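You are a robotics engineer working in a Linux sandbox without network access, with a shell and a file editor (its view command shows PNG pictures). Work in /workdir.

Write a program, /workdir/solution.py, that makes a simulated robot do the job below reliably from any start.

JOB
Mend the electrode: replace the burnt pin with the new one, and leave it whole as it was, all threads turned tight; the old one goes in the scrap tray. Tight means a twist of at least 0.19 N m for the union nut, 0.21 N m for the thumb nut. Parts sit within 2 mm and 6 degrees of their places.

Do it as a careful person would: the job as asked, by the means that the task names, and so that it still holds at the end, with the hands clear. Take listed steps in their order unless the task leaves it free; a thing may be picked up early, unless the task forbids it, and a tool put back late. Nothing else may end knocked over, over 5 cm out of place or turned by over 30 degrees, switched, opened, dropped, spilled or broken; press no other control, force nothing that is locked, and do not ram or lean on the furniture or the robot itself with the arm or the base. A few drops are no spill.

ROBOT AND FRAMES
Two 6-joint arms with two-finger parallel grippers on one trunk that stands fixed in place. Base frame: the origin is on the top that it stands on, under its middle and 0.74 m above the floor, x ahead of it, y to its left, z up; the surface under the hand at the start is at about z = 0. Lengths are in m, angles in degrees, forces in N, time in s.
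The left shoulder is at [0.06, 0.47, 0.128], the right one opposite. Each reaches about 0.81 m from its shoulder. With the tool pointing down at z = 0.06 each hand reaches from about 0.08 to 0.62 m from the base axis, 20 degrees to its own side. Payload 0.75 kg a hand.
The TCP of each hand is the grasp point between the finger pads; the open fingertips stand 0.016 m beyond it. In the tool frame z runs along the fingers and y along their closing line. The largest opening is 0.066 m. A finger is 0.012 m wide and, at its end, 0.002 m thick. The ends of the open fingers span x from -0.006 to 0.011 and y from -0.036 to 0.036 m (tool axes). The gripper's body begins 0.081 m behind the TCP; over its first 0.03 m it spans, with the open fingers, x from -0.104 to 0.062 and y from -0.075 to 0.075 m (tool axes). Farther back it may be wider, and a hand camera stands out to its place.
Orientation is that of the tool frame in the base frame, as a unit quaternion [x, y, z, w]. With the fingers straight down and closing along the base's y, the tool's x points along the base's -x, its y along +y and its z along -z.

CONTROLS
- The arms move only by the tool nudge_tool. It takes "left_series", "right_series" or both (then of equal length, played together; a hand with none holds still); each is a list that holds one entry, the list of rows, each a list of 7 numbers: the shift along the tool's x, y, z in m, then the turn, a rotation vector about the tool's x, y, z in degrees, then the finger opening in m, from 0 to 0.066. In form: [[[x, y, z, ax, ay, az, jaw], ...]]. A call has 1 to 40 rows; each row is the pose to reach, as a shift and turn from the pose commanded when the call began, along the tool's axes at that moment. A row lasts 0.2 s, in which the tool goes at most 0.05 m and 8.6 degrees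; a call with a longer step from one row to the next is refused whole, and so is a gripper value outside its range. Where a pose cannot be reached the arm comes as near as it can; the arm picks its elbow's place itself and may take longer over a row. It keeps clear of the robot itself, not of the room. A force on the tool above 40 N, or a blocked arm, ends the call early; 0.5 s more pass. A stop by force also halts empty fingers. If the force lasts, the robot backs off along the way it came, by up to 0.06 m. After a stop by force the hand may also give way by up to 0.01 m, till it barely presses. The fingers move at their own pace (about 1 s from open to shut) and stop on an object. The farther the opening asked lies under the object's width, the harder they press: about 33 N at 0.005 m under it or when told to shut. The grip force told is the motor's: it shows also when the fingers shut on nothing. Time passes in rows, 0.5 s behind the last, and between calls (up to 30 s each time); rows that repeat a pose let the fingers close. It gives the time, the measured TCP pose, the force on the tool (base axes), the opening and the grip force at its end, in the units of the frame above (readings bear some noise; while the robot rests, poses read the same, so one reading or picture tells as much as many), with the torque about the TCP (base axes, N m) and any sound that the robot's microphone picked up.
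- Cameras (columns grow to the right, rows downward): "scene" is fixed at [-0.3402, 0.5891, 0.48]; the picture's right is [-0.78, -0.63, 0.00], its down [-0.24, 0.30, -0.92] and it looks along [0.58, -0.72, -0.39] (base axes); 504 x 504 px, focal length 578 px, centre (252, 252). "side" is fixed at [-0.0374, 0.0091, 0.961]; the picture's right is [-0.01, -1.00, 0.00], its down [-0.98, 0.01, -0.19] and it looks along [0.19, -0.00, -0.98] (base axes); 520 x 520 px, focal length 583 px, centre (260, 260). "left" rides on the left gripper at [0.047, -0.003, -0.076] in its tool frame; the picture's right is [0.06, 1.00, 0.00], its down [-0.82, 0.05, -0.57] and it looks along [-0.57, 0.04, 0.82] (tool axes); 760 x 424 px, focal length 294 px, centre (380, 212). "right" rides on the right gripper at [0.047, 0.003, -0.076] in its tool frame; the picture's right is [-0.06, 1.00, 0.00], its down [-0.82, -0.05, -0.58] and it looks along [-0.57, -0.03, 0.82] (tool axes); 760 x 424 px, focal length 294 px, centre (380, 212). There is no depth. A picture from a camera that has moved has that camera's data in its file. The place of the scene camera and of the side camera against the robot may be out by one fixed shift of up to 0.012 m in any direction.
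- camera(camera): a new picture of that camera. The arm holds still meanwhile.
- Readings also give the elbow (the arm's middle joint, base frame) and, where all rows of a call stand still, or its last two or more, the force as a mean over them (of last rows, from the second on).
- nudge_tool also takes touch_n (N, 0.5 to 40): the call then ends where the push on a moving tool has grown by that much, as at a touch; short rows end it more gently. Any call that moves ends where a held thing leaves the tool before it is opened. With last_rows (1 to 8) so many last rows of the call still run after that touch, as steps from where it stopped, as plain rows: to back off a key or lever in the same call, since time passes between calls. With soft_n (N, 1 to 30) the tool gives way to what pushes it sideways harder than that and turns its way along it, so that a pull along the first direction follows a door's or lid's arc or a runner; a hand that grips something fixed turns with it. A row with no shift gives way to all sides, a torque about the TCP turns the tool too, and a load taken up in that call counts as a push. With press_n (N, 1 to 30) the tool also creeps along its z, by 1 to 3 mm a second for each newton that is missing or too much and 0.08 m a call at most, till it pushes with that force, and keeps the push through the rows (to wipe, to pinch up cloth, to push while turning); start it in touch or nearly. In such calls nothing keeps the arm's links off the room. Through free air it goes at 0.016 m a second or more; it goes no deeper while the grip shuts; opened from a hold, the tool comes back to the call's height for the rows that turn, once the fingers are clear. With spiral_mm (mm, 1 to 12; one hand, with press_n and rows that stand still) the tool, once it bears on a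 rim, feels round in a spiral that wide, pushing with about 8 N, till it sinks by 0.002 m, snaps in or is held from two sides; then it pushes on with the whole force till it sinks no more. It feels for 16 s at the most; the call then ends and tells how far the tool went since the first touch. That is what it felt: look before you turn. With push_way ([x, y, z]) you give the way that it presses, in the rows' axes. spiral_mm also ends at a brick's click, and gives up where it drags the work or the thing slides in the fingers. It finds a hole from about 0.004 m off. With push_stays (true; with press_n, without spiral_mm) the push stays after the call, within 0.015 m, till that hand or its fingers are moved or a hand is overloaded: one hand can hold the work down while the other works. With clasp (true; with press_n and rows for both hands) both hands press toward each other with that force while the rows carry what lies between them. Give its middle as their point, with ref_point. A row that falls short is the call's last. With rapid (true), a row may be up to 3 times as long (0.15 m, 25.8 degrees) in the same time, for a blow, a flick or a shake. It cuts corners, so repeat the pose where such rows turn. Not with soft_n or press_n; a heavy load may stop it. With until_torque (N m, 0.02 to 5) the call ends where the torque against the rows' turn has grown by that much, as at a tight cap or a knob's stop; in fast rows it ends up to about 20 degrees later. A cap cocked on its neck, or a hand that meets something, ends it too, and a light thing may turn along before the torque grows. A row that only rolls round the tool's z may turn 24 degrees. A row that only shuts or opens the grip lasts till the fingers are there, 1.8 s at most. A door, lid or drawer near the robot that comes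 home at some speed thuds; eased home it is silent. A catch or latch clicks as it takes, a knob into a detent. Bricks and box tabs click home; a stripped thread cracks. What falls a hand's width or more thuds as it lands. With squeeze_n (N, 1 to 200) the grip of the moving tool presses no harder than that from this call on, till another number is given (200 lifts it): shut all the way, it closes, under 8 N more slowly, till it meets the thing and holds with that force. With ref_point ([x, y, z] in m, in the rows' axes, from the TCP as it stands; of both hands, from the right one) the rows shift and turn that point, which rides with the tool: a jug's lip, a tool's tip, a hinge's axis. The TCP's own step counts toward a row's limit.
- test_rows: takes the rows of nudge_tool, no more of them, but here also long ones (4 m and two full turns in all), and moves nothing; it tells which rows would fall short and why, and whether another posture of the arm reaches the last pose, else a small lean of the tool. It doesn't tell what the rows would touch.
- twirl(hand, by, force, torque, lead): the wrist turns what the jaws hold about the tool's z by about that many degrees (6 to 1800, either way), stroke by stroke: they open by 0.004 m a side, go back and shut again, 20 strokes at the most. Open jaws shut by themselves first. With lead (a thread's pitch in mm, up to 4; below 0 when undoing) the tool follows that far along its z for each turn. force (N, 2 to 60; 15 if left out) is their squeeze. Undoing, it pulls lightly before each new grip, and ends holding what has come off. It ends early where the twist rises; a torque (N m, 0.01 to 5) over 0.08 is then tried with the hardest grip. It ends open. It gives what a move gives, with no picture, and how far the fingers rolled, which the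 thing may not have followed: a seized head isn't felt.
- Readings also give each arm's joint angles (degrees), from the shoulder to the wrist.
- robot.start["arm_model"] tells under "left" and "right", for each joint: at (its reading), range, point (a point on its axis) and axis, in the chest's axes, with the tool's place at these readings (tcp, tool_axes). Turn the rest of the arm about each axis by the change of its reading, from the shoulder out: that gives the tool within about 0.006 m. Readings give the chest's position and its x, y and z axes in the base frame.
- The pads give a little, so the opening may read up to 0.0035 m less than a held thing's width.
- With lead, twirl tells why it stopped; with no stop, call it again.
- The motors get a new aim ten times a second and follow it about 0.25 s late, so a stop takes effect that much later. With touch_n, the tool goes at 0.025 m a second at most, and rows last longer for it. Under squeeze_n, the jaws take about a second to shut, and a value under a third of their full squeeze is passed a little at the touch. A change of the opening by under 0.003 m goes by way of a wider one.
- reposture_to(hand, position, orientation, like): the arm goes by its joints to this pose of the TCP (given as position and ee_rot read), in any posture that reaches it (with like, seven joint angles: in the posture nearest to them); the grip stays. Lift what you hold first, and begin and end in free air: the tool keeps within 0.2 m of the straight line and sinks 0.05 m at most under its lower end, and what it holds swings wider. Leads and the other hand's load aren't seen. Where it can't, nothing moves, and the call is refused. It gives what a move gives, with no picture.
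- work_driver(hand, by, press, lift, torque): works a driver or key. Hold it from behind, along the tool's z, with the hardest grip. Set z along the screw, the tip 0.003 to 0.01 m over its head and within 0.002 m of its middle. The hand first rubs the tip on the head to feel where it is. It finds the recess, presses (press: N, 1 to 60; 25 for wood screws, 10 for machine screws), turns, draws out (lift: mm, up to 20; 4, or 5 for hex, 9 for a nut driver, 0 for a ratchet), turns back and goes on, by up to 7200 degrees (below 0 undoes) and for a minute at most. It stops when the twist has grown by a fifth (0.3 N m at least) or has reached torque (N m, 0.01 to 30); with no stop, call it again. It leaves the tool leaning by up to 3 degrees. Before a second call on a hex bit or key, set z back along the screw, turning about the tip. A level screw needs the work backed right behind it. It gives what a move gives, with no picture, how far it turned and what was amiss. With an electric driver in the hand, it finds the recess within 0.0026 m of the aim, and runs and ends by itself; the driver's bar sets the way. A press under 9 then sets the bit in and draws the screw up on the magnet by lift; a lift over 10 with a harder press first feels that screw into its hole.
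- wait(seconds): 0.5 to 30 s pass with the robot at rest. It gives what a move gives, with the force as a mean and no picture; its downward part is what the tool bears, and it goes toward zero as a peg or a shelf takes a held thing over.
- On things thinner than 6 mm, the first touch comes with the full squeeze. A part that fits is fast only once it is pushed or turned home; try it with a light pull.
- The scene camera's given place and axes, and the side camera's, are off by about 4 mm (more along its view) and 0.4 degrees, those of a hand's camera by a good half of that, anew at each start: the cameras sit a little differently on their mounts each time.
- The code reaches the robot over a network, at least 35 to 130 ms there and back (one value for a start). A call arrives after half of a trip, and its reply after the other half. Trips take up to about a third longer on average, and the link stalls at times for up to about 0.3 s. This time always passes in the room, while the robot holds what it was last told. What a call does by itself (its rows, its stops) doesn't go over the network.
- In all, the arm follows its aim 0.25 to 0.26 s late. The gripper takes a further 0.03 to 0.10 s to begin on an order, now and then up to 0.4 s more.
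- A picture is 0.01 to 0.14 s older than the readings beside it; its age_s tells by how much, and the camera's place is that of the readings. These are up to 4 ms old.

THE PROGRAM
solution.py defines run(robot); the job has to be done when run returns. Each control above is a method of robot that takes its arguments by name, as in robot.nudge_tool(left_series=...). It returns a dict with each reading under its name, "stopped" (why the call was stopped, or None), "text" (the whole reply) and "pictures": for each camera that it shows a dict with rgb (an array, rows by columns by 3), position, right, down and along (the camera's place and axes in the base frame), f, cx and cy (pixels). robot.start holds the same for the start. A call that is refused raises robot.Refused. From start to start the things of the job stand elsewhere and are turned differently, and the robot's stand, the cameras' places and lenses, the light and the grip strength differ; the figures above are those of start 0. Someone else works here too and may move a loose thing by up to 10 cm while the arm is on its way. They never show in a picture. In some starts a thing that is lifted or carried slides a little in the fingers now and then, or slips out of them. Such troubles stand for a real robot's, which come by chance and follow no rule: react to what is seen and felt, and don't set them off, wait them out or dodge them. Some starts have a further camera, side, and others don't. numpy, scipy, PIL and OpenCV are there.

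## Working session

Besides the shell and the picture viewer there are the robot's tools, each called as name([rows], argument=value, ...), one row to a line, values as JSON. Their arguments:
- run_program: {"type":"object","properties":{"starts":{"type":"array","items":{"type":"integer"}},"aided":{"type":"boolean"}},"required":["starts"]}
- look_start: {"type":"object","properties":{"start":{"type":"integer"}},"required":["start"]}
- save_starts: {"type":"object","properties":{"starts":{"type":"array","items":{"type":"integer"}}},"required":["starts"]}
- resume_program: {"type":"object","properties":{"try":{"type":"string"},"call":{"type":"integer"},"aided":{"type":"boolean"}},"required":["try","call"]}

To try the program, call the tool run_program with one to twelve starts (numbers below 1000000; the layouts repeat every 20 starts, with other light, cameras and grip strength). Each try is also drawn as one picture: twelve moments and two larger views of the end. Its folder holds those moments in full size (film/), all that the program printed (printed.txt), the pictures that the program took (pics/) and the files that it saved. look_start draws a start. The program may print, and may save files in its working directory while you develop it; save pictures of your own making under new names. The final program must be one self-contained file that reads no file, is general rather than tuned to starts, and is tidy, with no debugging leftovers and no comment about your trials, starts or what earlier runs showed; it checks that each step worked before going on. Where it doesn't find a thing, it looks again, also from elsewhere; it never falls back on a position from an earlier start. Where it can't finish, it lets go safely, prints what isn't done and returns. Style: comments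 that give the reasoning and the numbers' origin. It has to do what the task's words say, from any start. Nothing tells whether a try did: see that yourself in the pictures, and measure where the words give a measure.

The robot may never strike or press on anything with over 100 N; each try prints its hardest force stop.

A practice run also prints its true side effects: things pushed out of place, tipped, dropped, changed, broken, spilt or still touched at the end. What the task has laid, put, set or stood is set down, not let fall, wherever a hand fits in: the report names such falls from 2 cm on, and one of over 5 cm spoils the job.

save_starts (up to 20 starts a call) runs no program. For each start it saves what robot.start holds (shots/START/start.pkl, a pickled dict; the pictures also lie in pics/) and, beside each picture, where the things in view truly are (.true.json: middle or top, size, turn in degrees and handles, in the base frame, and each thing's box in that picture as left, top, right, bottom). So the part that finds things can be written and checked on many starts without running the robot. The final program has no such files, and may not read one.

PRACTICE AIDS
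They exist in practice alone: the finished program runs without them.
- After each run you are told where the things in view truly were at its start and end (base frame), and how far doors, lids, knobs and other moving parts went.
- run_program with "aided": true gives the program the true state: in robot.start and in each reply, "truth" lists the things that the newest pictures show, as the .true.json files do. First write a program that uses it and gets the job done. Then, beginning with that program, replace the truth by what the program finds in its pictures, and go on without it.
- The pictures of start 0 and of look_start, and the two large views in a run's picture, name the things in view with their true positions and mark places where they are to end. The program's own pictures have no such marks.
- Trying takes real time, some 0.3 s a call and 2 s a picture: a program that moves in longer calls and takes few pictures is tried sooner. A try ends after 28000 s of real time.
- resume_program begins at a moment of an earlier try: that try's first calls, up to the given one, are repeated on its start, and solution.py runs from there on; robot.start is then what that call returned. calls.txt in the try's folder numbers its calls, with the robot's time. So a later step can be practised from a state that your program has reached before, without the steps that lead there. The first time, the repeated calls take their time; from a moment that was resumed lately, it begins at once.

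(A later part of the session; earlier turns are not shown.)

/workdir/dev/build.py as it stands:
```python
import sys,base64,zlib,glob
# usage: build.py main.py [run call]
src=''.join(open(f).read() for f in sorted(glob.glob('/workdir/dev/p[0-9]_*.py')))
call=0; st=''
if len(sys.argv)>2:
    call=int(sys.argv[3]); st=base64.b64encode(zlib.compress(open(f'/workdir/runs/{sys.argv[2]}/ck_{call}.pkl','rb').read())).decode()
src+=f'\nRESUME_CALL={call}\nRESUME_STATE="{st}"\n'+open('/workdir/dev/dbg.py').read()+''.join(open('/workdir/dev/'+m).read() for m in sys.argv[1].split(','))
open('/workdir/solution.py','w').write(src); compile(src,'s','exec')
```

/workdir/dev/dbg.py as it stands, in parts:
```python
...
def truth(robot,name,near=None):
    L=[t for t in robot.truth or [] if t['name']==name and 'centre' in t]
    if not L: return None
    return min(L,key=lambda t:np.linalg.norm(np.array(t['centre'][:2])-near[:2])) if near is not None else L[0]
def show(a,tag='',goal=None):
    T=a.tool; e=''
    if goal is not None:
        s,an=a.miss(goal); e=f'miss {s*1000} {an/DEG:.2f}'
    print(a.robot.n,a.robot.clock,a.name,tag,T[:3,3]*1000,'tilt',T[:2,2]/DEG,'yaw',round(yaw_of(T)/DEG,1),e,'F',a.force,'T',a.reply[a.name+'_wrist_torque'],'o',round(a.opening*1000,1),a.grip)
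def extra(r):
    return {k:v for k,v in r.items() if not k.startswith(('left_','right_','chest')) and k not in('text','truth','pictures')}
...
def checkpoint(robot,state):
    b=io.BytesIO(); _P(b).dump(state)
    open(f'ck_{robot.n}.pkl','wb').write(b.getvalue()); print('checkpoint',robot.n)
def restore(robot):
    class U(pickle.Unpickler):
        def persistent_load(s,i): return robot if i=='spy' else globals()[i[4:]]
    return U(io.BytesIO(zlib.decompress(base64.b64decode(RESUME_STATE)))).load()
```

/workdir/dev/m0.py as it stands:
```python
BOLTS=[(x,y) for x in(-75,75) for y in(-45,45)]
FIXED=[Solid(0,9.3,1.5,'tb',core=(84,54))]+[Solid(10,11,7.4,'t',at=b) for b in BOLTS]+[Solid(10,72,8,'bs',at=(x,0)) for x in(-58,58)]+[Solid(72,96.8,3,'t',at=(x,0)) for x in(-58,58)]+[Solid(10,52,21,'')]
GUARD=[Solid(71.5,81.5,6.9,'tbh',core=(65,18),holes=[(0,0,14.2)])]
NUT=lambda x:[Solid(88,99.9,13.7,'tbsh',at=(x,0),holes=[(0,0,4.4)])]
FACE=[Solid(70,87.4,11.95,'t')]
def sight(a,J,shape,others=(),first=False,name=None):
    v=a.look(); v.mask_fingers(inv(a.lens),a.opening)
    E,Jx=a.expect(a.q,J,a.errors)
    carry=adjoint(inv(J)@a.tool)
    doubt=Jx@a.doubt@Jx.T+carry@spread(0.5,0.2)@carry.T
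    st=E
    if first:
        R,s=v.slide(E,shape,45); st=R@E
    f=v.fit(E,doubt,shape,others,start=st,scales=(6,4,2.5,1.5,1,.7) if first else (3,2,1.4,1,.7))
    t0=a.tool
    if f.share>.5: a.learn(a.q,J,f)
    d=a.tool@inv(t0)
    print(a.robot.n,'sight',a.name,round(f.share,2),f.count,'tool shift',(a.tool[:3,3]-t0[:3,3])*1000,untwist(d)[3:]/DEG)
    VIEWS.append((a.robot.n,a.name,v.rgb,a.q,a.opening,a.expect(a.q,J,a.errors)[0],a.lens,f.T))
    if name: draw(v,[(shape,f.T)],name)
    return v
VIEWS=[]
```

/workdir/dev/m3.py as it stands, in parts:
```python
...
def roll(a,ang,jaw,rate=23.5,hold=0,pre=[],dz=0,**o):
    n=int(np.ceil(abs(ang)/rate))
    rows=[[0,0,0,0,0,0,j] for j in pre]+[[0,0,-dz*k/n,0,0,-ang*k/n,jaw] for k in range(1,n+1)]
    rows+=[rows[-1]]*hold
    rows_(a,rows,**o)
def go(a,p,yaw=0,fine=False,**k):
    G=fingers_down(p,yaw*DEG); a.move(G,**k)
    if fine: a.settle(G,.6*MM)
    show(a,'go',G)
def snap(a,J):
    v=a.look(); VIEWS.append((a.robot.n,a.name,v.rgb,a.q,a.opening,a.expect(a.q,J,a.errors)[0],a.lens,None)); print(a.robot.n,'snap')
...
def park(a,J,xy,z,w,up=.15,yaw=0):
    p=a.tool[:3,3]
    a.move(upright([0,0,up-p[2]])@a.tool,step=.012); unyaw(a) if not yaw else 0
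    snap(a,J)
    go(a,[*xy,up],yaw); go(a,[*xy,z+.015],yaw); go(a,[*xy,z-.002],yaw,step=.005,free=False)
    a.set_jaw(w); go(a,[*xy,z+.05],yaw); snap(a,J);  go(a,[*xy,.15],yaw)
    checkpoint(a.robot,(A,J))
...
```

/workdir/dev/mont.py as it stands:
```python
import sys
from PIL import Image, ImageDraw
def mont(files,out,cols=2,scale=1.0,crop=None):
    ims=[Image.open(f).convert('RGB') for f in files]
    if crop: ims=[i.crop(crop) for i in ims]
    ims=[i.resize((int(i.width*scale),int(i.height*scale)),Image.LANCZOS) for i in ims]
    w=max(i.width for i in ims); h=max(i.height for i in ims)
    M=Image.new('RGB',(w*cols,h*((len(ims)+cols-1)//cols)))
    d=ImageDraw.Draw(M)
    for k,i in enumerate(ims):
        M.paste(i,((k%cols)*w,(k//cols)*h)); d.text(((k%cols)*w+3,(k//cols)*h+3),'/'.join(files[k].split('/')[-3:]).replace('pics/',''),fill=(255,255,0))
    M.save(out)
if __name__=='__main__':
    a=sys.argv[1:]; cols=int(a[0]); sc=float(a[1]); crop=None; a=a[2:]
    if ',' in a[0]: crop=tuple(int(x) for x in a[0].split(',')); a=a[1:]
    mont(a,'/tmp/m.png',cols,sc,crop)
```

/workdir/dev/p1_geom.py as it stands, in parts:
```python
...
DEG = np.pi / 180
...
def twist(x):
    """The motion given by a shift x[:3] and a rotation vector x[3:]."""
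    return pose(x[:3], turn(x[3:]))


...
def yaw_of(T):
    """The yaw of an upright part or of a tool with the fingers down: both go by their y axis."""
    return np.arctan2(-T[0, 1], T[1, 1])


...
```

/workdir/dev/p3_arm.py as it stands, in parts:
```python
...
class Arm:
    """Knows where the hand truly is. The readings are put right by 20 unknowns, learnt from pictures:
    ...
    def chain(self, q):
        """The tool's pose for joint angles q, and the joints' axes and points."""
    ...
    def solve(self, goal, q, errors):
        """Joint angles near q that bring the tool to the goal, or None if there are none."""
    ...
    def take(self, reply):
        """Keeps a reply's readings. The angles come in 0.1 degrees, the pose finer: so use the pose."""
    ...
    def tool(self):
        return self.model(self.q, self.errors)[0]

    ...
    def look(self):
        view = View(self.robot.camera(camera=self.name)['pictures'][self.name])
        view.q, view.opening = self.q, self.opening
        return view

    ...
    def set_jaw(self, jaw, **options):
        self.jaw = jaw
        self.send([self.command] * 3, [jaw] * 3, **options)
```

View /tmp/m.png

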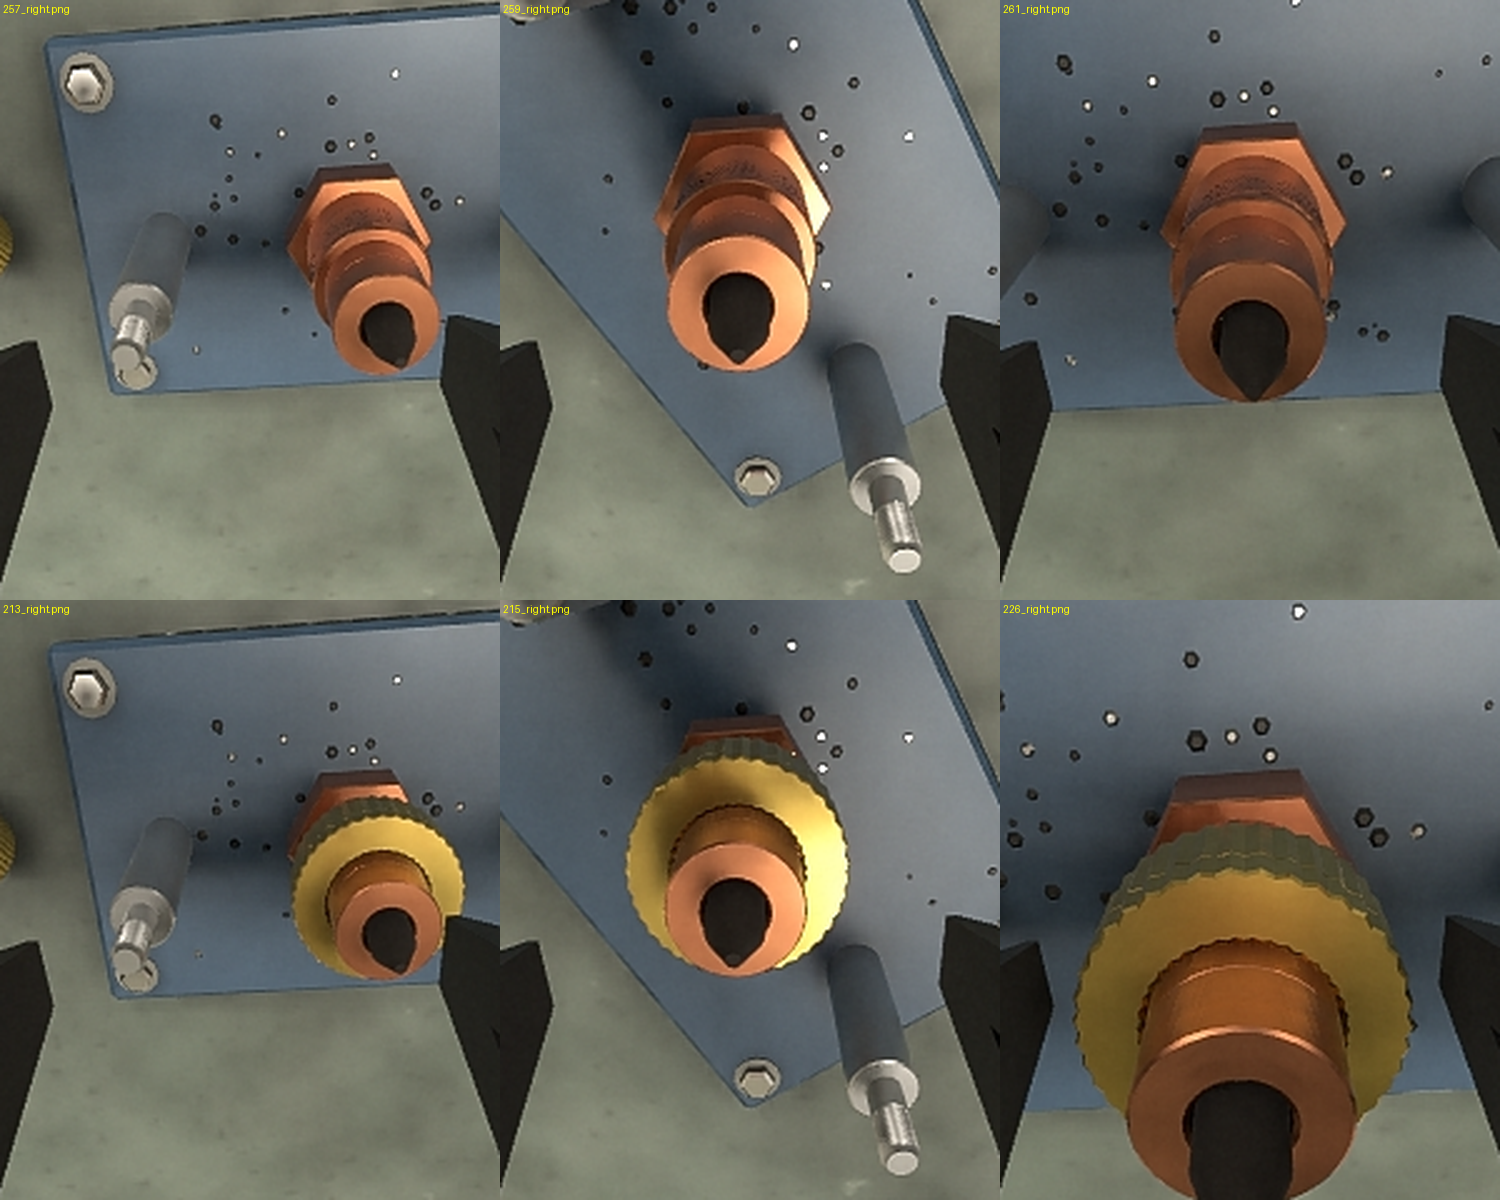

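resume_program(try="008_start0", call=217, aided=true)

```text
start 0: the program ran to its end; ended at 521 s after 51 calls; force stops 0; side effects: none; picture: runs/009_start0/film.png
truly, at the start (base frame, m): new pin middle [0.21, -0.19, 0.037], turned -90.0 degrees; copper electrode face middle [0.15, 0.0, 0.074], turned -90.0 degrees; spatter guard middle [0.15, 0.0, 0.077], turned -90.0 degrees; union nut middle [0.15, 0.0, 0.061], turned -90.0 degrees; thumb nut middle [0.15, 0.058, 0.091], turned -90.0 degrees; thumb nut middle [0.15, -0.058, 0.091], turned -90.0 degrees; burnt pin middle [0.15, 0.0, 0.073], turned -90.0 degrees; scrap tray top [0.21, 0.26, 0.004], turned -87.0 degrees; leaflet middle [0.455, 0.018, 0.133], turned -79.0 degrees; scrap tray middle [0.21, 0.26, 0.014], turned -87.0 degrees
truly, at the end (base frame, m): new pin middle [0.21, -0.19, 0.037], turned -90.0 degrees; insulating sleeve middle [0.15, 0.0, 0.062], turned -90.0 degrees; copper electrode face middle [0.208, -0.277, 0.014], turned -91.0 degrees; spatter guard middle [0.041, -0.219, 0.005], turned -90.0 degrees; union nut middle [0.131, -0.279, 0.009], turned -120.0 degrees; thumb nut middle [0.132, -0.209, 0.009], turned 131.0 degrees; thumb nut middle [0.148, -0.12, 0.012], turned -143.0 degrees; burnt pin middle [0.15, 0.0, 0.073], turned -90.0 degrees; scrap tray top [0.21, 0.26, 0.004], turned -87.0 degrees; scrap tray middle [0.21, 0.26, 0.014], turned -87.0 degrees; leaflet middle [0.455, 0.018, 0.133], turned -79.0 degrees
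s [0.16 0.2  2.86] 0.18 F [ 0.9  4.3 -1.8] T [-0.02, 0.13, 0.0] o 54.1 0.1
241 sight right 0.72 480 tool shift [-0.06 -0.33  0.08] [-0.05 -0.04 -0.01]
242 472.6 right go [133.83   0.67 126.79] tilt [-0.16 -0.08] yaw 0.1 miss [ 1.17 -0.67 -1.79] 0.23 F [-0.1  1.5  0.7] T [-0.16, 0.0, 0.01] o 54.1 0.1
243 sight right 0.72 480 tool shift [ 0.07  0.23 -0.06] [ 0.02 -0.03 -0.02]
checkpoint 243
244 476.9 right go [ 169.58 -280.22  131.26] tilt [0.23 0.59] yaw -0.0 miss [ 0.42  0.22 -1.26] 0.63 F [-0.7 -0.8 -0.6] T [0.0, -0.13, 0.04] o 66.0 0.1
245 snap
246 479.1 right go [ 178.7  -278.26   98.99] tilt [-0.46  0.3 ] yaw 0.2 miss [ 1.3  -1.74  1.01] 0.59 F [ 4.6  7.5 -0.9] T [-0.1, 0.01, -0.01] o 66.0 0.0
247 snap
248 483.4 right go [ 207.41 -310.32  100.48] tilt [-0.41  0.38] yaw 89.6 miss [ 2.59  0.32 -0.48] 0.69 F [-3.5 -2.6 -1.1] T [0.14, -0.06, -0.04] o 66.0 0.2
249 snap
250 487.8 right go [ 171.1  -191.18  127.19] tilt [-0.12 -0.52] yaw 0.0 miss [-1.1   1.18  2.81] 0.53 F [-1.9 -3.5 -4.5] T [0.25, -0.05, -0.01] o 66.0 0.1
251 snap
252 490.0 right go [ 180.46 -188.13  101.32] tilt [-0.03  0.37] yaw -0.1 miss [-0.46 -1.87 -1.32] 0.39 F [2.3 4.2 2. ] T [-0.2, 0.12, 0.03] o 66.0 0.0
253 snap
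254 494.4 right go [ 210.55 -219.49   99.73] tilt [0.03 0.07] yaw 89.9 miss [-0.55 -0.51  0.27] 0.16 F [5.9 9.4 0.5] T [-0.25, 0.08, 0.05] o 66.0 0.0
255 snap
256 498.7 right go [  90.25 -211.1   130.73] tilt [0.23 0.11] yaw 0.0 miss [-0.25  1.1  -0.73] 0.25 F [-0.1 -2.7 -0.8] T [0.19, -0.1, 0.02] o 66.0 0.1
257 snap
258 500.9 right go [  99.7  -210.41   99.99] tilt [ 0.23 -0.05] yaw 0.2 miss [0.3  0.41 0.01] 0.34 F [-1.4 -3.4 -2.3] T [0.21, -0.08, -0.01] o 66.0 0.1
259 snap
260 505.2 right go [ 129.71 -240.47  100.75] tilt [ 0.04 -0.1 ] yaw 90.0 miss [ 0.29  0.47 -0.75] 0.11 F [-1.6 -3.  -0.4] T [-0.07, -0.08, 0.03] o 66.0 0.1
261 snap
262 509.6 right go [  90.63 -279.02  130.72] tilt [0.08 0.71] yaw 0.2 miss [-0.63 -0.98 -0.72] 0.74 F [-0.6  0.1  0.8] T [0.1, 0.04, -0.04] o 66.0 0.1
263 snap
264 511.8 right go [ 100.77 -281.13   98.41] tilt [ 0.   -0.16] yaw -0.1 miss [-0.77  1.13  1.59] 0.21 F [-0.1  0.6 -2.6] T [0.26, -0.11, 0.02] o 66.0 0.1
265 snap
266 516.1 right go [ 129.78 -310.3   101.12] tilt [0.19 0.17] yaw 89.8 miss [ 0.22  0.3  -1.12] 0.33 F [0.5 0.7 0.9] T [-0.25, 0.05, 0.0] o 66.0 0.1
267 snap
268 520.5 right go [148.92   0.22 146.45] tilt [-0.06 -0.91] yaw 0.2 miss [ 1.08 -0.22  3.55] 0.92 F [ -3.2 -15.   -4.8] T [0.26, 0.04, 0.01] o 66.0 0.1
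checkpoint 268
```

```bash
cd /workdir/runs/009_start0; ls pics | grep png | tr '\n' ' '; python3 ../../dev/mont.py 4 2 280,20,480,260 $(ls pics/*.png | sed -n '2,9p')
```

```text
263_right.png 273_right.png 280_right.png 283_right.png 285_right.png 287_right.png 289_right.png 291_right.png 294_right.png 296_right.png 298_right.png 300_right.png 302_right.png 304_right.png 306_right.png 308_right.png 311_right.png 313_right.png 315_right.png 317_right.png 
```

View /tmp/m.png

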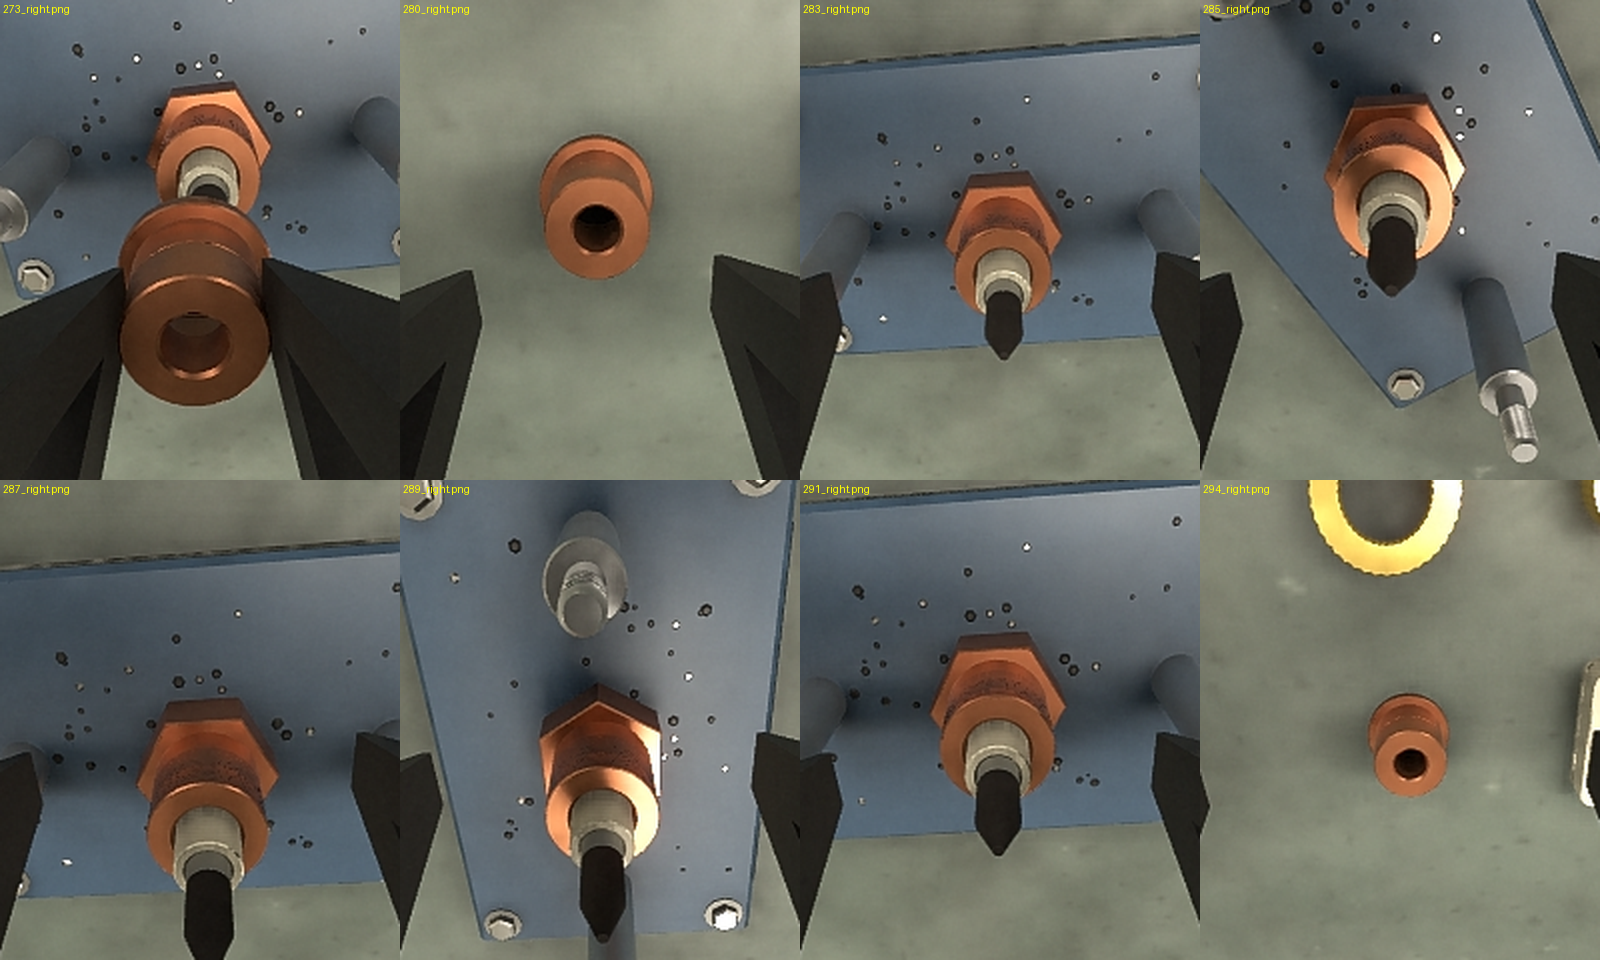

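```bash
cd /workdir/runs/009_start0; python3 - <<'E'
import pickle
log,V=pickle.load(open('log.pkl','rb'))
seen={}
for n,name,k,r in log:
    for t in r.get('truth',[]): seen[t['name']+str(t.get('centre',''))[:0]]=t
for t in seen.values(): print(t)
E
head -20 printed.txt | cut -c1-170; python3 ../../dev/mont.py 3 1.6 230,0,560,300 pics/{300,302,304,306,308,311}_right.png
```

```text
{'name': 'new pin', 'centre': [0.21, -0.19, 0.037], 'size': [0.016, 0.016, 0.066], 'yaw': -90.0, 'tilt': 0, 'foot_top_z': [0.004, 0.07]}
{'name': 'copper electrode face', 'centre': [0.208, -0.277, 0.014], 'size': [0.03, 0.03, 0.028], 'yaw': -91.0, 'tilt': 0, 'foot_top_z': [0.0, 0.028]}
{'name': 'spatter guard', 'centre': [0.041, -0.219, 0.005], 'size': [0.144, 0.05, 0.01], 'yaw': -90.0, 'tilt': 0, 'foot_top_z': [0.0, 0.01]}
{'name': 'union nut', 'centre': [0.131, -0.279, 0.009], 'size': [0.042, 0.042, 0.018], 'yaw': -120.0, 'tilt': 0, 'foot_top_z': [0.0, 0.018]}
{'name': 'thumb nut', 'centre': [0.148, -0.12, 0.012], 'size': [0.028, 0.028, 0.018], 'yaw': -143.0, 'tilt': 49, 'foot_top_z': [-0.007, 0.031]}
{'name': 'burnt pin', 'centre': [0.15, 0.0, 0.073], 'size': [0.016, 0.016, 0.066], 'yaw': -90.0, 'tilt': 0, 'foot_top_z': [0.04, 0.106]}
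{'name': 'scrap tray', 'centre': [0.21, 0.26, 0.014], 'size': [0.13, 0.1, 0.028], 'yaw': -87.0, 'tilt': 0, 'foot_top_z': [0.0, 0.028]}
{'name': 'leaflet', 'centre': [0.455, 0.018, 0.133], 'size': [0.42, 0.193, 0.265], 'yaw': -79.0, 'tilt': 0, 'foot_top_z': [0.0, 0.265]}
{'name': 'insulating sleeve', 'centre': [0.15, 0.0, 0.062], 'size': [0.016, 0.016, 0.024], 'yaw': -90.0, 'tilt': 0, 'foot_top_z': [0.05, 0.074]}
220 426.9 right go [150.02   0.31 124.49] tilt [-0.05 -0.19] yaw -0.1 miss [-0.02 -0.31  0.51] 0.20 F [ 0.7  3.8 -0.1] T [-0.23, 0.1, 0.03] o 40.5 0.1
222 431.1 right go [149.86  -0.1   91.11] tilt [-0.07  0.05] yaw 0.0 miss [ 0.14  0.1  -0.11] 0.09 F [-0.2  0.7 -1.4] T [-0.05, -0.09, 0.01] o 40.5 0.0
223 432.7 right shut [149.86  -0.    91.21] tilt [-0.07  0.05] yaw 0.0  F [0.5 1.8 0.4] T [-0.12, -0.04, 0.04] o 23.1 33.1
226 snap
227 440.6 right go [ 209.85 -281.1   161.5 ] tilt [-0.06  0.83] yaw 0.0 miss [ 0.15  1.1  -1.5 ] 0.83 F [0.1 0.6 0.6] T [-0.25, 0.05, 0.05] o 23.1 33.0
228 443.2 right go [ 206.99 -277.4    44.28] tilt [-0.76  0.37] yaw 0.2 miss [ 3.01 -2.6   1.72] 0.87 F [ 0.   1.5 -4.5] T [0.15, -0.27, 0.05] o 23.1 33.2
229 445.6 right go [ 207.63 -276.46   31.44] tilt [-0.35  0.66] yaw -0.8 miss [ 2.37 -3.54 -2.44] 1.08 F [4.5 5.2 4.7] T [-0.27, 0.23, -0.09] o 23.1 32.3
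231 449.9 right go [ 207.7  -277.54   81.74] tilt [-0.37  0.58] yaw -0.7 miss [ 2.3  -2.46 -0.74] 1.00 F [ 2.1  0.6 -0.7] T [0.06, 0.08, -0.02] o 40.1 0.0
232 snap
233 452.3 right go [ 207.68 -280.01  150.63] tilt [-0.52  0.61] yaw -0.4 miss [ 2.32  0.01 -0.63] 0.90 F [-0.5 -0.9 -1.7] T [-0.02, 0.18, -0.01] o 40.1 0.1
checkpoint 233
234 456.3 right go [121.79   0.83 151.66] tilt [-0.24 -0.22] yaw -0.5 miss [-1.79 -0.83 -1.66] 0.58 F [ -2.2 -14.1  -5. ] T [0.28, 0.03, -0.01] o 54.1 0.1
235 sight right 0.74 429 tool shift [-0.11  0.01 -0.04] [ 0.    0.01 -0.04]
236 460.0 right go [149.73   0.66 128.71] tilt [-0.21 -0.19] yaw 60.2 miss [ 0.27 -0.66  1.29] 0.36 F [1.5 7.8 2.2] T [-0.18, -0.1, -0.02] o 54.1 0.1
237 sight right 0.82 370 tool shift [-0.05  0.01 -0.03] [-0.   -0.03  0.04]
238 463.6 right go [119.76  -0.08 107.07] tilt [-0.01 -0.56] yaw -0.2 miss [0.24 0.08 2.93] 0.60 F [0.9 7.1 0.3] T [-0.25, 0.16, -0.02] o 54.1 0.1
239 sight right 0.73 390 tool shift [-0.07  0.12  0.09] [ 0.01  0.01 -0.  ]
240 468.1 right go [149.84 -30.2  117.14] tilt [-0.08 -0.09] yaw 90.1 miss [0.16 0.2  2.86] 0.18 F [ 0.9  4.3 -1.8] T [-0.02, 0.13, 0.0] o 54.1 0.1
241 sight right 0.72 480 tool shift [-0.06 -0.33  0.08] [-0.05 -0.04 -0.01]
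242 472.6 right go [133.83   0.67 126.79] tilt [-0.16 -0.08] yaw 0.1 miss [ 1.17 -0.67 -1.79] 0.23 F [-0.1  1.5  0.7] T [-0.16, 0.0, 0.01] o 54.1 0.1
```

View /tmp/m.png

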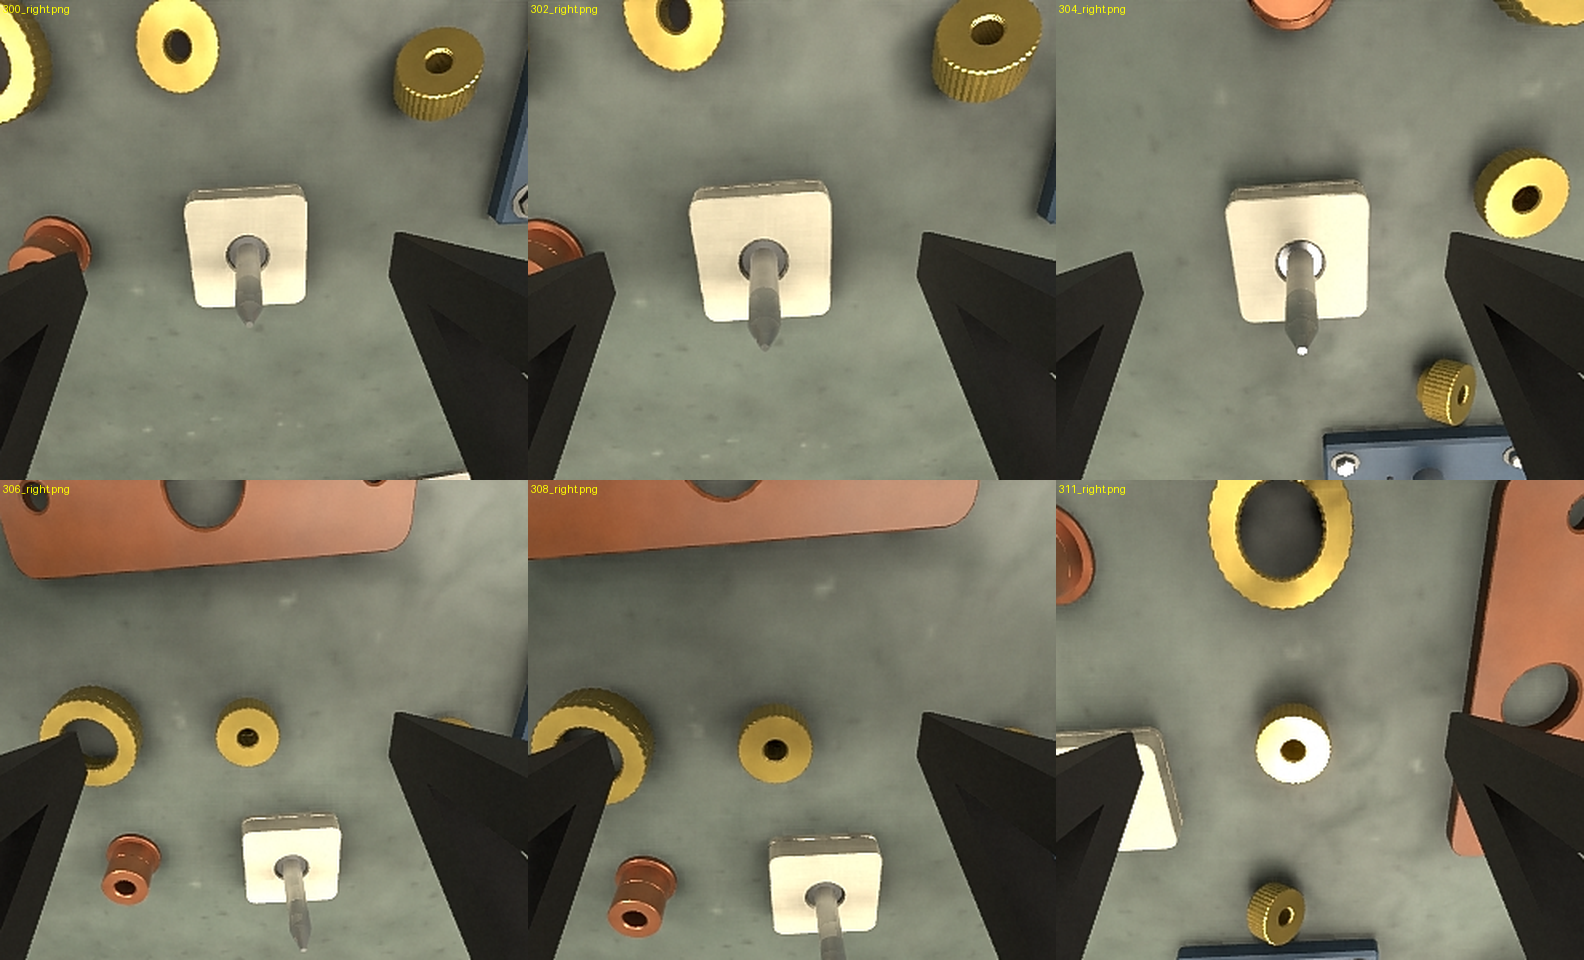

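```bash
cd /workdir; cat > dev/a9.py <<'E'
import pickle,sys
import numpy as np
exec(open('dev/p1_geom.py').read()+open('dev/p2_vis.py').read()+open('dev/p3_arm.py').read())
np.set_printoptions(precision=3,suppress=True,linewidth=200)
class R: pass
def series(logs,start,h):
    r=R(); r.start=pickle.load(open(f'shots/{start}/start.pkl','rb')); a=Arm(r,h)
    out=[]; C=a.chain(a.q)[0]; seg=0; qc=a.q.copy()
    for n,name,k,rep in logs:
        if name=='camera' or h+'_position' not in rep: continue
        if name!='nudge_tool' or h+'_series' not in k: continue
        q0=a.q.copy(); a.take(rep); row=k[h+'_series'][0][-1]
        if rep['stopped']: seg+=1; C=a.chain(a.q)[0]
        else: C=C@twist(np.r_[row[:3],np.array(row[3:6])*DEG])
        qc=a.solve(C,a.q,np.zeros(20))
        T,axes,points=a.chain(a.q)
        F=np.array(rep[h+'_force']); M=np.array(rep[h+'_wrist_torque'])
        tau=(axes*(np.cross(T[:3,3]-points,F)+M)).sum(1)
        out.append((n,seg,a.q.copy(),qc,tau,a.q-q0,rep[h+'_grip_force']))
    return a,out
if __name__=='__main__':
    L=[]
    for d,upto in (('005',34),('006',91),('007',111),('008',217),('009',999)):
        L+=[x for x in pickle.load(open(f'runs/{d}_start0/log.pkl','rb'))[0] if x[0]<=upto]
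    a,out=series(L,0,'right'); print(a.limits/DEG)
    seg=np.array([o[1] for o in out]); lag=np.array([o[3]-o[2] for o in out])/DEG; tau=np.array([o[4] for o in out]); q=np.array([o[2] for o in out])
    im=np.full((600,1500,3),255,np.uint8)
    for j in range(6):
        X=np.c_[tau[:,j],seg==0,seg==1]; w=np.linalg.lstsq(X,lag[:,j],rcond=None)[0]; res=lag[:,j]-X@w
        print(j,'deg per Nm',w,'k',1/w[0]/DEG,'res',res.std(),'lag sd',lag[:,j].std(),'tau range',np.percentile(tau[:,j],[2,98]))
        l=lag[:,j]-X[:,1:]@w[1:]
        for x,y in zip(tau[:,j]/np.abs(tau[:,j]).max(),l/np.abs(l).max()): cv2.circle(im,(int(250+500*(j%3)+x*230),int(150+300*(j//3)-y*140)),2,(0,0,0),-1)
    cv2.imwrite('/tmp/m.png',im)
E
python3 dev/a9.py
```

```text
[[-175.  175.]
 [-104.   70.]
 [   2.  178.]
 [-175.  175.]
 [-105.  126.]
 [-175.  175.]]
0 deg per Nm [-0.019 -0.058  0.031] k -3018.4232397471474 res 0.08619388779660286 lag sd 0.0970349112689555 tau range [-0.547  0.463]
1 deg per Nm [-0.084 -0.132 -0.34 ] k -681.6636920321122 res 0.2893395780505809 lag sd 0.33207463667232473 tau range [-2.592  3.017]
2 deg per Nm [-0.044  0.02   0.23 ] k -1316.8790474847394 res 0.2644357528136671 lag sd 0.2954178497529434 tau range [-3.308  4.951]
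3 deg per Nm [-0.031  0.488  0.068] k -1843.2313215587355 res 0.1501769941674616 lag sd 0.25649645542327626 tau range [-0.236  0.213]
4 deg per Nm [-0.065 -0.076 -0.038] k -878.3491559527947 res 0.3103493620981822 lag sd 0.31859163146917396 tau range [-1.888  2.992]
5 deg per Nm [-4.656 -0.241  0.038] k -12.30450807159298 res 0.2585841141676088 lag sd 0.3445317893514572 tau range [-0.061  0.072]
```

View /tmp/m.png

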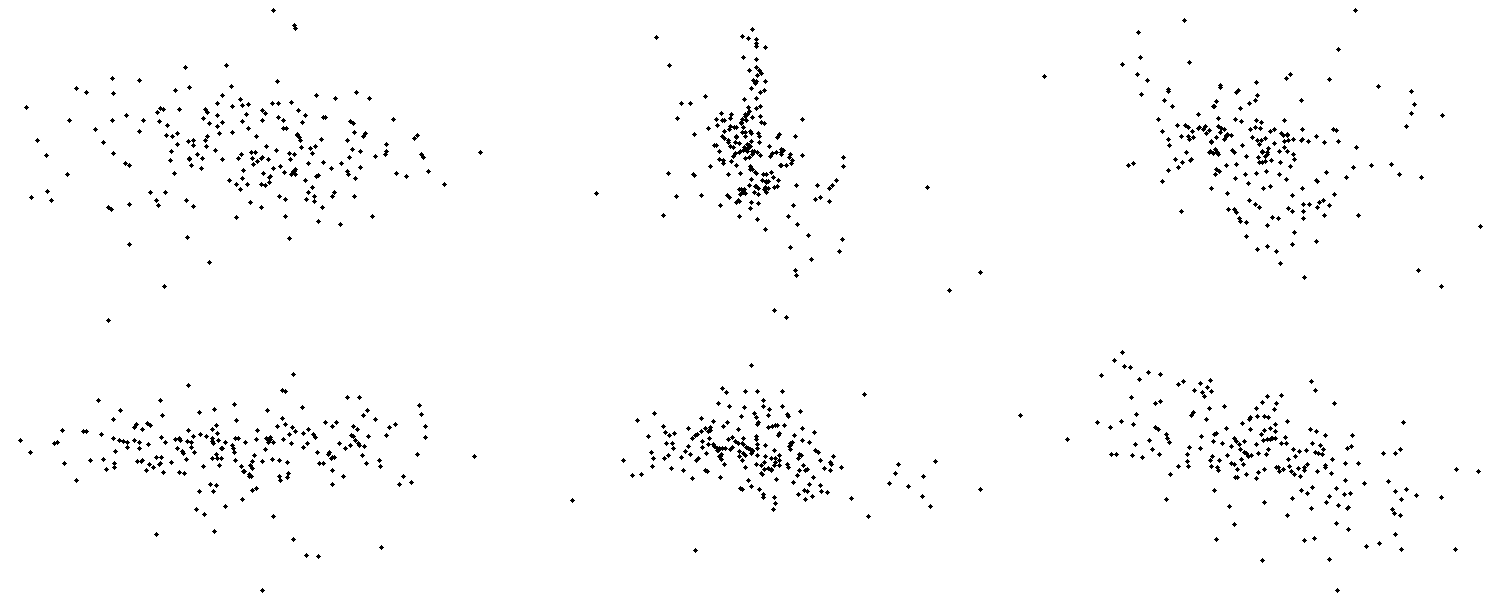

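```bash
cd /workdir; cat > dev/m5.py <<'E'
def main(robot):
    global A
    A,J=restore(robot); a=A['right']; c=J[:3,3]
    def st(tag):
        print(robot.n,tag,'yaw',round(yaw_of(a.tool)/DEG,2),'cmd lag',round((a.command[5]-a.q[5])/DEG,2),'T',a.reply['right_wrist_torque'],a.opening,a.grip,extra(a.reply), [l for l in a.reply['text'].split('\n') if 'heard' in l or 'mean' in l])
    roll(a,90,.034); a.set_jaw(0); st('shut')
    roll(a,30,0,hold=2); st('undo30')
    for i in range(4): roll(a,-7,0,hold=2); st('-7')
    for i in range(14): roll(a,-3,0,hold=2); st('-3')
    a.look(); print(truth(robot,'thumb nut',c+[0,-.058,0]))
    for i in range(6): roll(a,-10,0,hold=2); st('-10')
    a.look(); print(truth(robot,'thumb nut',c+[0,-.058,0]))
    for i in range(12): roll(a,3,0,hold=2); st('+3')
    a.look(); print(truth(robot,'thumb nut',c+[0,-.058,0]))
E
python3 dev/build.py m0.py,m3.py,m5.py 005_start0 34
```

```text
(no output)
```

resume_program(try="005_start0", call=34, aided=true)

```text
start 0: the program ran to its end; ended at 105 s after 42 calls; force stops 0; side effects: nutel nut is still touched; picture: runs/010_start0/film.png
truly, at the start (base frame, m): new pin middle [0.21, -0.19, 0.037], turned -90.0 degrees; copper electrode face middle [0.15, 0.0, 0.074], turned -90.0 degrees; spatter guard middle [0.15, 0.0, 0.077], turned -90.0 degrees; union nut middle [0.15, 0.0, 0.061], turned -90.0 degrees; thumb nut middle [0.15, 0.058, 0.091], turned -90.0 degrees; thumb nut middle [0.15, -0.058, 0.091], turned -90.0 degrees; burnt pin middle [0.15, 0.0, 0.073], turned -90.0 degrees; scrap tray top [0.21, 0.26, 0.004], turned -87.0 degrees; leaflet middle [0.455, 0.018, 0.133], turned -79.0 degrees; scrap tray middle [0.21, 0.26, 0.014], turned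 -87.0 degrees
truly, at the end (base frame, m): new pin middle [0.21, -0.19, 0.037], turned -90.0 degrees; copper electrode face middle [0.15, 0.0, 0.074], turned -90.0 degrees; spatter guard middle [0.15, 0.0, 0.077], turned -90.0 degrees; union nut middle [0.15, 0.0, 0.061], turned -90.0 degrees; thumb nut middle [0.15, 0.058, 0.091], turned -90.0 degrees; thumb nut middle [0.15, -0.058, 0.091], turned -122.0 degrees; burnt pin middle [0.15, 0.0, 0.073], turned -90.0 degrees; scrap tray top [0.21, 0.26, 0.004], turned -87.0 degrees; scrap tray middle [0.21, 0.26, 0.014], turned -87.0 degrees; leaflet middle [0.455, 0.018, 0.133], turned -79.0 degrees
]', 'right_mean force: [-6.2, -8.09, 0.01]']
68 +3 yaw 6.43 cmd lag 0.16 T [-0.04, -0.09, 0.07] 0.0202 33.0 {'stopped': None, 'clock': 96.0, "right joints allow a turn about the tool's z of": [100.0, -240.0]} ['left_mean force: [-0.02, -0.13, 0.1]', 'right_mean force: [-4.82, -2.79, 5.53]']
69 +3 yaw 9.08 cmd lag -0.15 T [0.15, -0.01, -0.02] 0.0193 32.8 {'stopped': None, 'clock': 97.2, "right joints allow a turn about the tool's z of": [100.0, -240.0]} ['left_mean force: [-0.29, 0.22, -0.19]', 'right_mean force: [-6.84, -10.19, 2.77]']
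70 +3 yaw 11.38 cmd lag -0.82 T [0.05, 0.06, -0.1] 0.0187 33.2 {'stopped': None, 'clock': 98.5, "right joints allow a turn about the tool's z of": [110.0, -230.0]} ['left_mean force: [0.19, 0.05, 0.29]', 'right_mean force: [-6.23, -6.9, 6.62]']
71 +3 yaw 14.16 cmd lag -1.07 T [0.04, 0.06, -0.2] 0.0181 33.1 {'stopped': None, 'clock': 99.7, "right joints allow a turn about the tool's z of": [110.0, -230.0]} ['left_mean force: [-0.53, 0.14, -0.25]', 'right_mean force: [-6.09, -7.22, 6.2]']
72 +3 yaw 18.12 cmd lag -0.19 T [0.06, 0.02, -0.05] 0.0139 32.4 {'stopped': None, 'clock': 100.9, "right joints allow a turn about the tool's z of": [110.0, -230.0]} ['left_mean force: [-0.33, 0.01, -0.23]', 'right_mean force: [-7.24, -11.33, 8.16]']
73 +3 yaw 20.8 cmd lag -0.56 T [-0.04, 0.05, -0.1] 0.0127 33.0 {'stopped': None, 'clock': 102.1, "right joints allow a turn about the tool's z of": [120.0, -230.0]} ['left_mean force: [-0.38, 0.12, 0.09]', 'right_mean force: [-7.54, -12.91, 9.07]']
74 STOPPED nudge_tool stopped in row 3 (right hand): the held thing left the tool; the commanded pose is now the measured one
74 +3 yaw 23.29 cmd lag 0.0 T [0.25, 0.09, -0.03] 0.0 26.2 {'stopped': 'stopped in row 3 (right hand): the held thing left the tool; the commanded pose is now the measured one', 'clock': 103.8, "right joints allow a turn about the tool's z of": [120.0, -220.0], 'stopped in row 3 (right hand)': 'the held thing left the tool; the commanded pose is now the measured one'} ['left_mean force: [-0.11, 0.1, 0.0]', 'right_mean force: [-8.13, -13.94, 10.72]']
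75 +3 yaw 26.1 cmd lag -0.23 T [0.12, 0.01, -0.05] 0.0 25.8 {'stopped': None, 'clock': 105.0, "right joints allow a turn about the tool's z of": [120.0, -220.0]} ['left_mean force: [-0.27, -0.1, -0.27]', 'right_mean force: [-0.43, -0.79, 1.71]']
{'name': 'thumb nut', 'centre': [0.15, -0.058, 0.091], 'size': [0.028, 0.028, 0.018], 'yaw': -122.0, 'tilt': 0, 'foot_top_z': [0.082, 0.1]}
```

```bash
cd /workdir; cut -c1-100 runs/010*/printed.txt | head -24; grep -c heard runs/010*/printed.txt
```

```text
36 shut yaw 89.8 cmd lag -0.15 T [-0.29, 0.17, -0.03] 0.027 33.4 {'stopped': None, 'clock': 59.0, "r
37 undo30 yaw 119.72 cmd lag -0.16 T [0.24, -0.12, -0.05] 0.027 33.1 {'stopped': None, 'clock': 60.4
38 -7 yaw 113.34 cmd lag 0.45 T [-0.01, -0.3, 0.1] 0.027 33.2 {'stopped': None, 'clock': 61.6, "righ
39 -7 yaw 106.41 cmd lag 0.52 T [0.02, -0.22, 0.08] 0.027 33.3 {'stopped': None, 'clock': 62.8, "rig
40 -7 yaw 99.63 cmd lag 0.73 T [-0.14, -0.24, 0.08] 0.027 33.0 {'stopped': None, 'clock': 64.0, "rig
41 -7 yaw 92.64 cmd lag 0.72 T [-0.16, -0.07, 0.13] 0.027 33.1 {'stopped': None, 'clock': 65.2, "rig
42 -3 yaw 89.8 cmd lag 0.78 T [-0.38, 0.27, 0.11] 0.027 33.2 {'stopped': None, 'clock': 66.5, "right
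43 -3 yaw 86.88 cmd lag 0.95 T [-0.13, -0.21, 0.14] 0.027 33.4 {'stopped': None, 'clock': 67.7, "rig
44 -3 yaw 84.21 cmd lag 1.24 T [0.13, -0.32, 0.15] 0.027 32.7 {'stopped': None, 'clock': 68.9, "righ
45 -3 yaw 81.05 cmd lag 1.03 T [-0.35, 0.04, 0.16] 0.027 33.5 {'stopped': None, 'clock': 70.1, "righ
46 -3 yaw 78.69 cmd lag 1.75 T [0.0, -0.27, 0.23] 0.027 33.0 {'stopped': None, 'clock': 71.3, "right
47 -3 yaw 76.0 cmd lag 2.02 T [0.04, -0.21, 0.28] 0.027 33.3 {'stopped': None, 'clock': 72.5, "right
48 -3 yaw 72.81 cmd lag 1.85 T [0.29, 0.04, 0.29] 0.027 32.6 {'stopped': None, 'clock': 73.8, "right
49 -3 yaw 69.54 cmd lag 1.4 T [-0.32, 0.22, 0.22] 0.0269 32.8 {'stopped': None, 'clock': 75.0, "righ
50 -3 yaw 66.17 cmd lag 1.11 T [0.15, -0.13, 0.16] 0.0265 33.1 {'stopped': None, 'clock': 76.2, "rig
51 -3 yaw 63.27 cmd lag 1.24 T [0.3, 0.04, 0.16] 0.0263 32.5 {'stopped': None, 'clock': 77.4, "right
52 -3 yaw 60.7 cmd lag 1.64 T [-0.27, 0.21, 0.18] 0.0263 32.7 {'stopped': None, 'clock': 78.6, "righ
53 -3 yaw 58.34 cmd lag 2.25 T [-0.02, -0.09, 0.37] 0.0262 32.6 {'stopped': None, 'clock': 79.8, "ri
54 -3 yaw 55.82 cmd lag 2.85 T [-0.19, -0.08, 0.41] 0.0263 33.0 {'stopped': None, 'clock': 81.0, "ri
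55 -3 yaw 52.7 cmd lag 2.61 T [0.36, 0.14, 0.37] 0.0263 33.1 {'stopped': None, 'clock': 82.3, "right
{'name': 'thumb nut', 'centre': [0.15, -0.058, 0.091], 'size': [0.028, 0.028, 0.018], 'yaw': -109.0,
57 -10 yaw 43.21 cmd lag 3.05 T [-0.13, -0.01, 0.52] 0.0266 32.7 {'stopped': None, 'clock': 83.6, "r
58 -10 yaw 32.15 cmd lag 1.73 T [-0.29, 0.04, 0.3] 0.0263 33.1 {'stopped': None, 'clock': 84.8, "rig
59 -10 yaw 23.5 cmd lag 2.96 T [-0.37, 0.05, 0.44] 0.026 33.0 {'stopped': None, 'clock': 86.1, "righ
0
```

```bash
cd /workdir; cat > dev/m6.py <<'E'
def pick(a,J,xy,z,w,up=.15,yaw=0):
    go(a,[*xy,up],yaw,jaw=w); go(a,[*xy,z+.035],yaw,fine=True); snap(a,J); go(a,[*xy,z],yaw,fine=True,step=.008)
    a.set_jaw(0); show(a,'shut'); snap(a,J); go(a,[*xy,up],yaw); snap(a,J)
def put(a,J,z0,z,w,up=.15,yaw=0):
    c=J[:3,3]
    go(a,c+[0,0,up],yaw); go(a,c+[0,0,z0],yaw,fine=True); sight(a,J,FIXED); go(a,c+[0,0,z0],yaw,fine=True)
    go(a,c+[0,0,z],yaw,step=.005,free=False); snap(a,J); a.set_jaw(w); show(a,'open'); snap(a,J)
def main(robot):
    global A
    A,J=restore(robot); a=A['right']; c=J[:3,3]
    pick(a,J,c[:2],.078,.03)
    park(a,J,[.21,-.12],.078-.050,.03,up=.15)
    for d,yaw in (([-.03,-.0,.13],0),([0,0.0,.125],60)):
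        go(a,c+d,yaw,jaw=.054); sight(a,J,FIXED)
    pick(a,J,c[:2],.098,.025,up=.16)
    park(a,J,[.02,-.11],.098-.040,.025,up=.16)
    for d,yaw in (([-.03,-.0,.13],0),([0,0.0,.11],60),([0,-.02,.12],90),([0,0,.09],0)):
        go(a,c+d,yaw,jaw=.054); sight(a,J,FIXED)
    go(a,c+[0,0,.15])
    checkpoint(robot,(A,J))
    pick(a,J,[.21,-.19],.062,.025,up=.16)
    put(a,J,.125,.098,.025,up=.16); go(a,c+[0,0,.15]); snap(a,J); print(truth(robot,'new pin'))
    s=truth(robot,'insulating sleeve')['centre']
    pick(a,J,s[:2],.028,.03)
    put(a,J,.14,.078,.03); go(a,c+[0,0,.15]); snap(a,J); print(truth(robot,'insulating sleeve'))
    pick(a,J,[.208,-.277],.031,.04)
    put(a,J,.143,.091,.04); go(a,c+[0,0,.15]); snap(a,J); print(truth(robot,'copper electrode face'))
    pick(a,J,[.131,-.279],.019,.054)
    checkpoint(robot,(A,J))
    put(a,J,.115,.075,.05); print(truth(robot,'union nut'))
    go(a,c+[0,0,.075],fine=True)
    checkpoint(robot,(A,J))
    def st(tag):
        print(robot.n,tag,'yaw',round(yaw_of(a.tool)/DEG,2),'z',round(a.tool[2,3]*1000,1),'cmd lag',round((a.command[5]-a.q[5])/DEG,2),'F',a.force,'T',a.reply['right_wrist_torque'],a.opening,a.grip,[l for l in a.reply['text'].split('\n') if 'heard' in l])
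    for i in range(7):
        roll(a,a.q[5]/DEG+160,.048,pre=[.048])
        roll(a,-320,0,pre=[0],rate=15,dz=-.0013,until_torque=.08); st('run'); s=a.reply['stopped']; a.look(); print(truth(robot,'union nut'))
        if s: break
    for i in range(14):
        roll(a,-3,0,hold=2); st('-3')
        if a.command[5]-a.q[5]>3*DEG: break
    a.set_jaw(.05); snap(a,J); print(truth(robot,'union nut'))
    checkpoint(robot,(A,J))
E
python3 dev/build.py m0.py,m3.py,m6.py 009_start0 268
```

```text
(no output)
```

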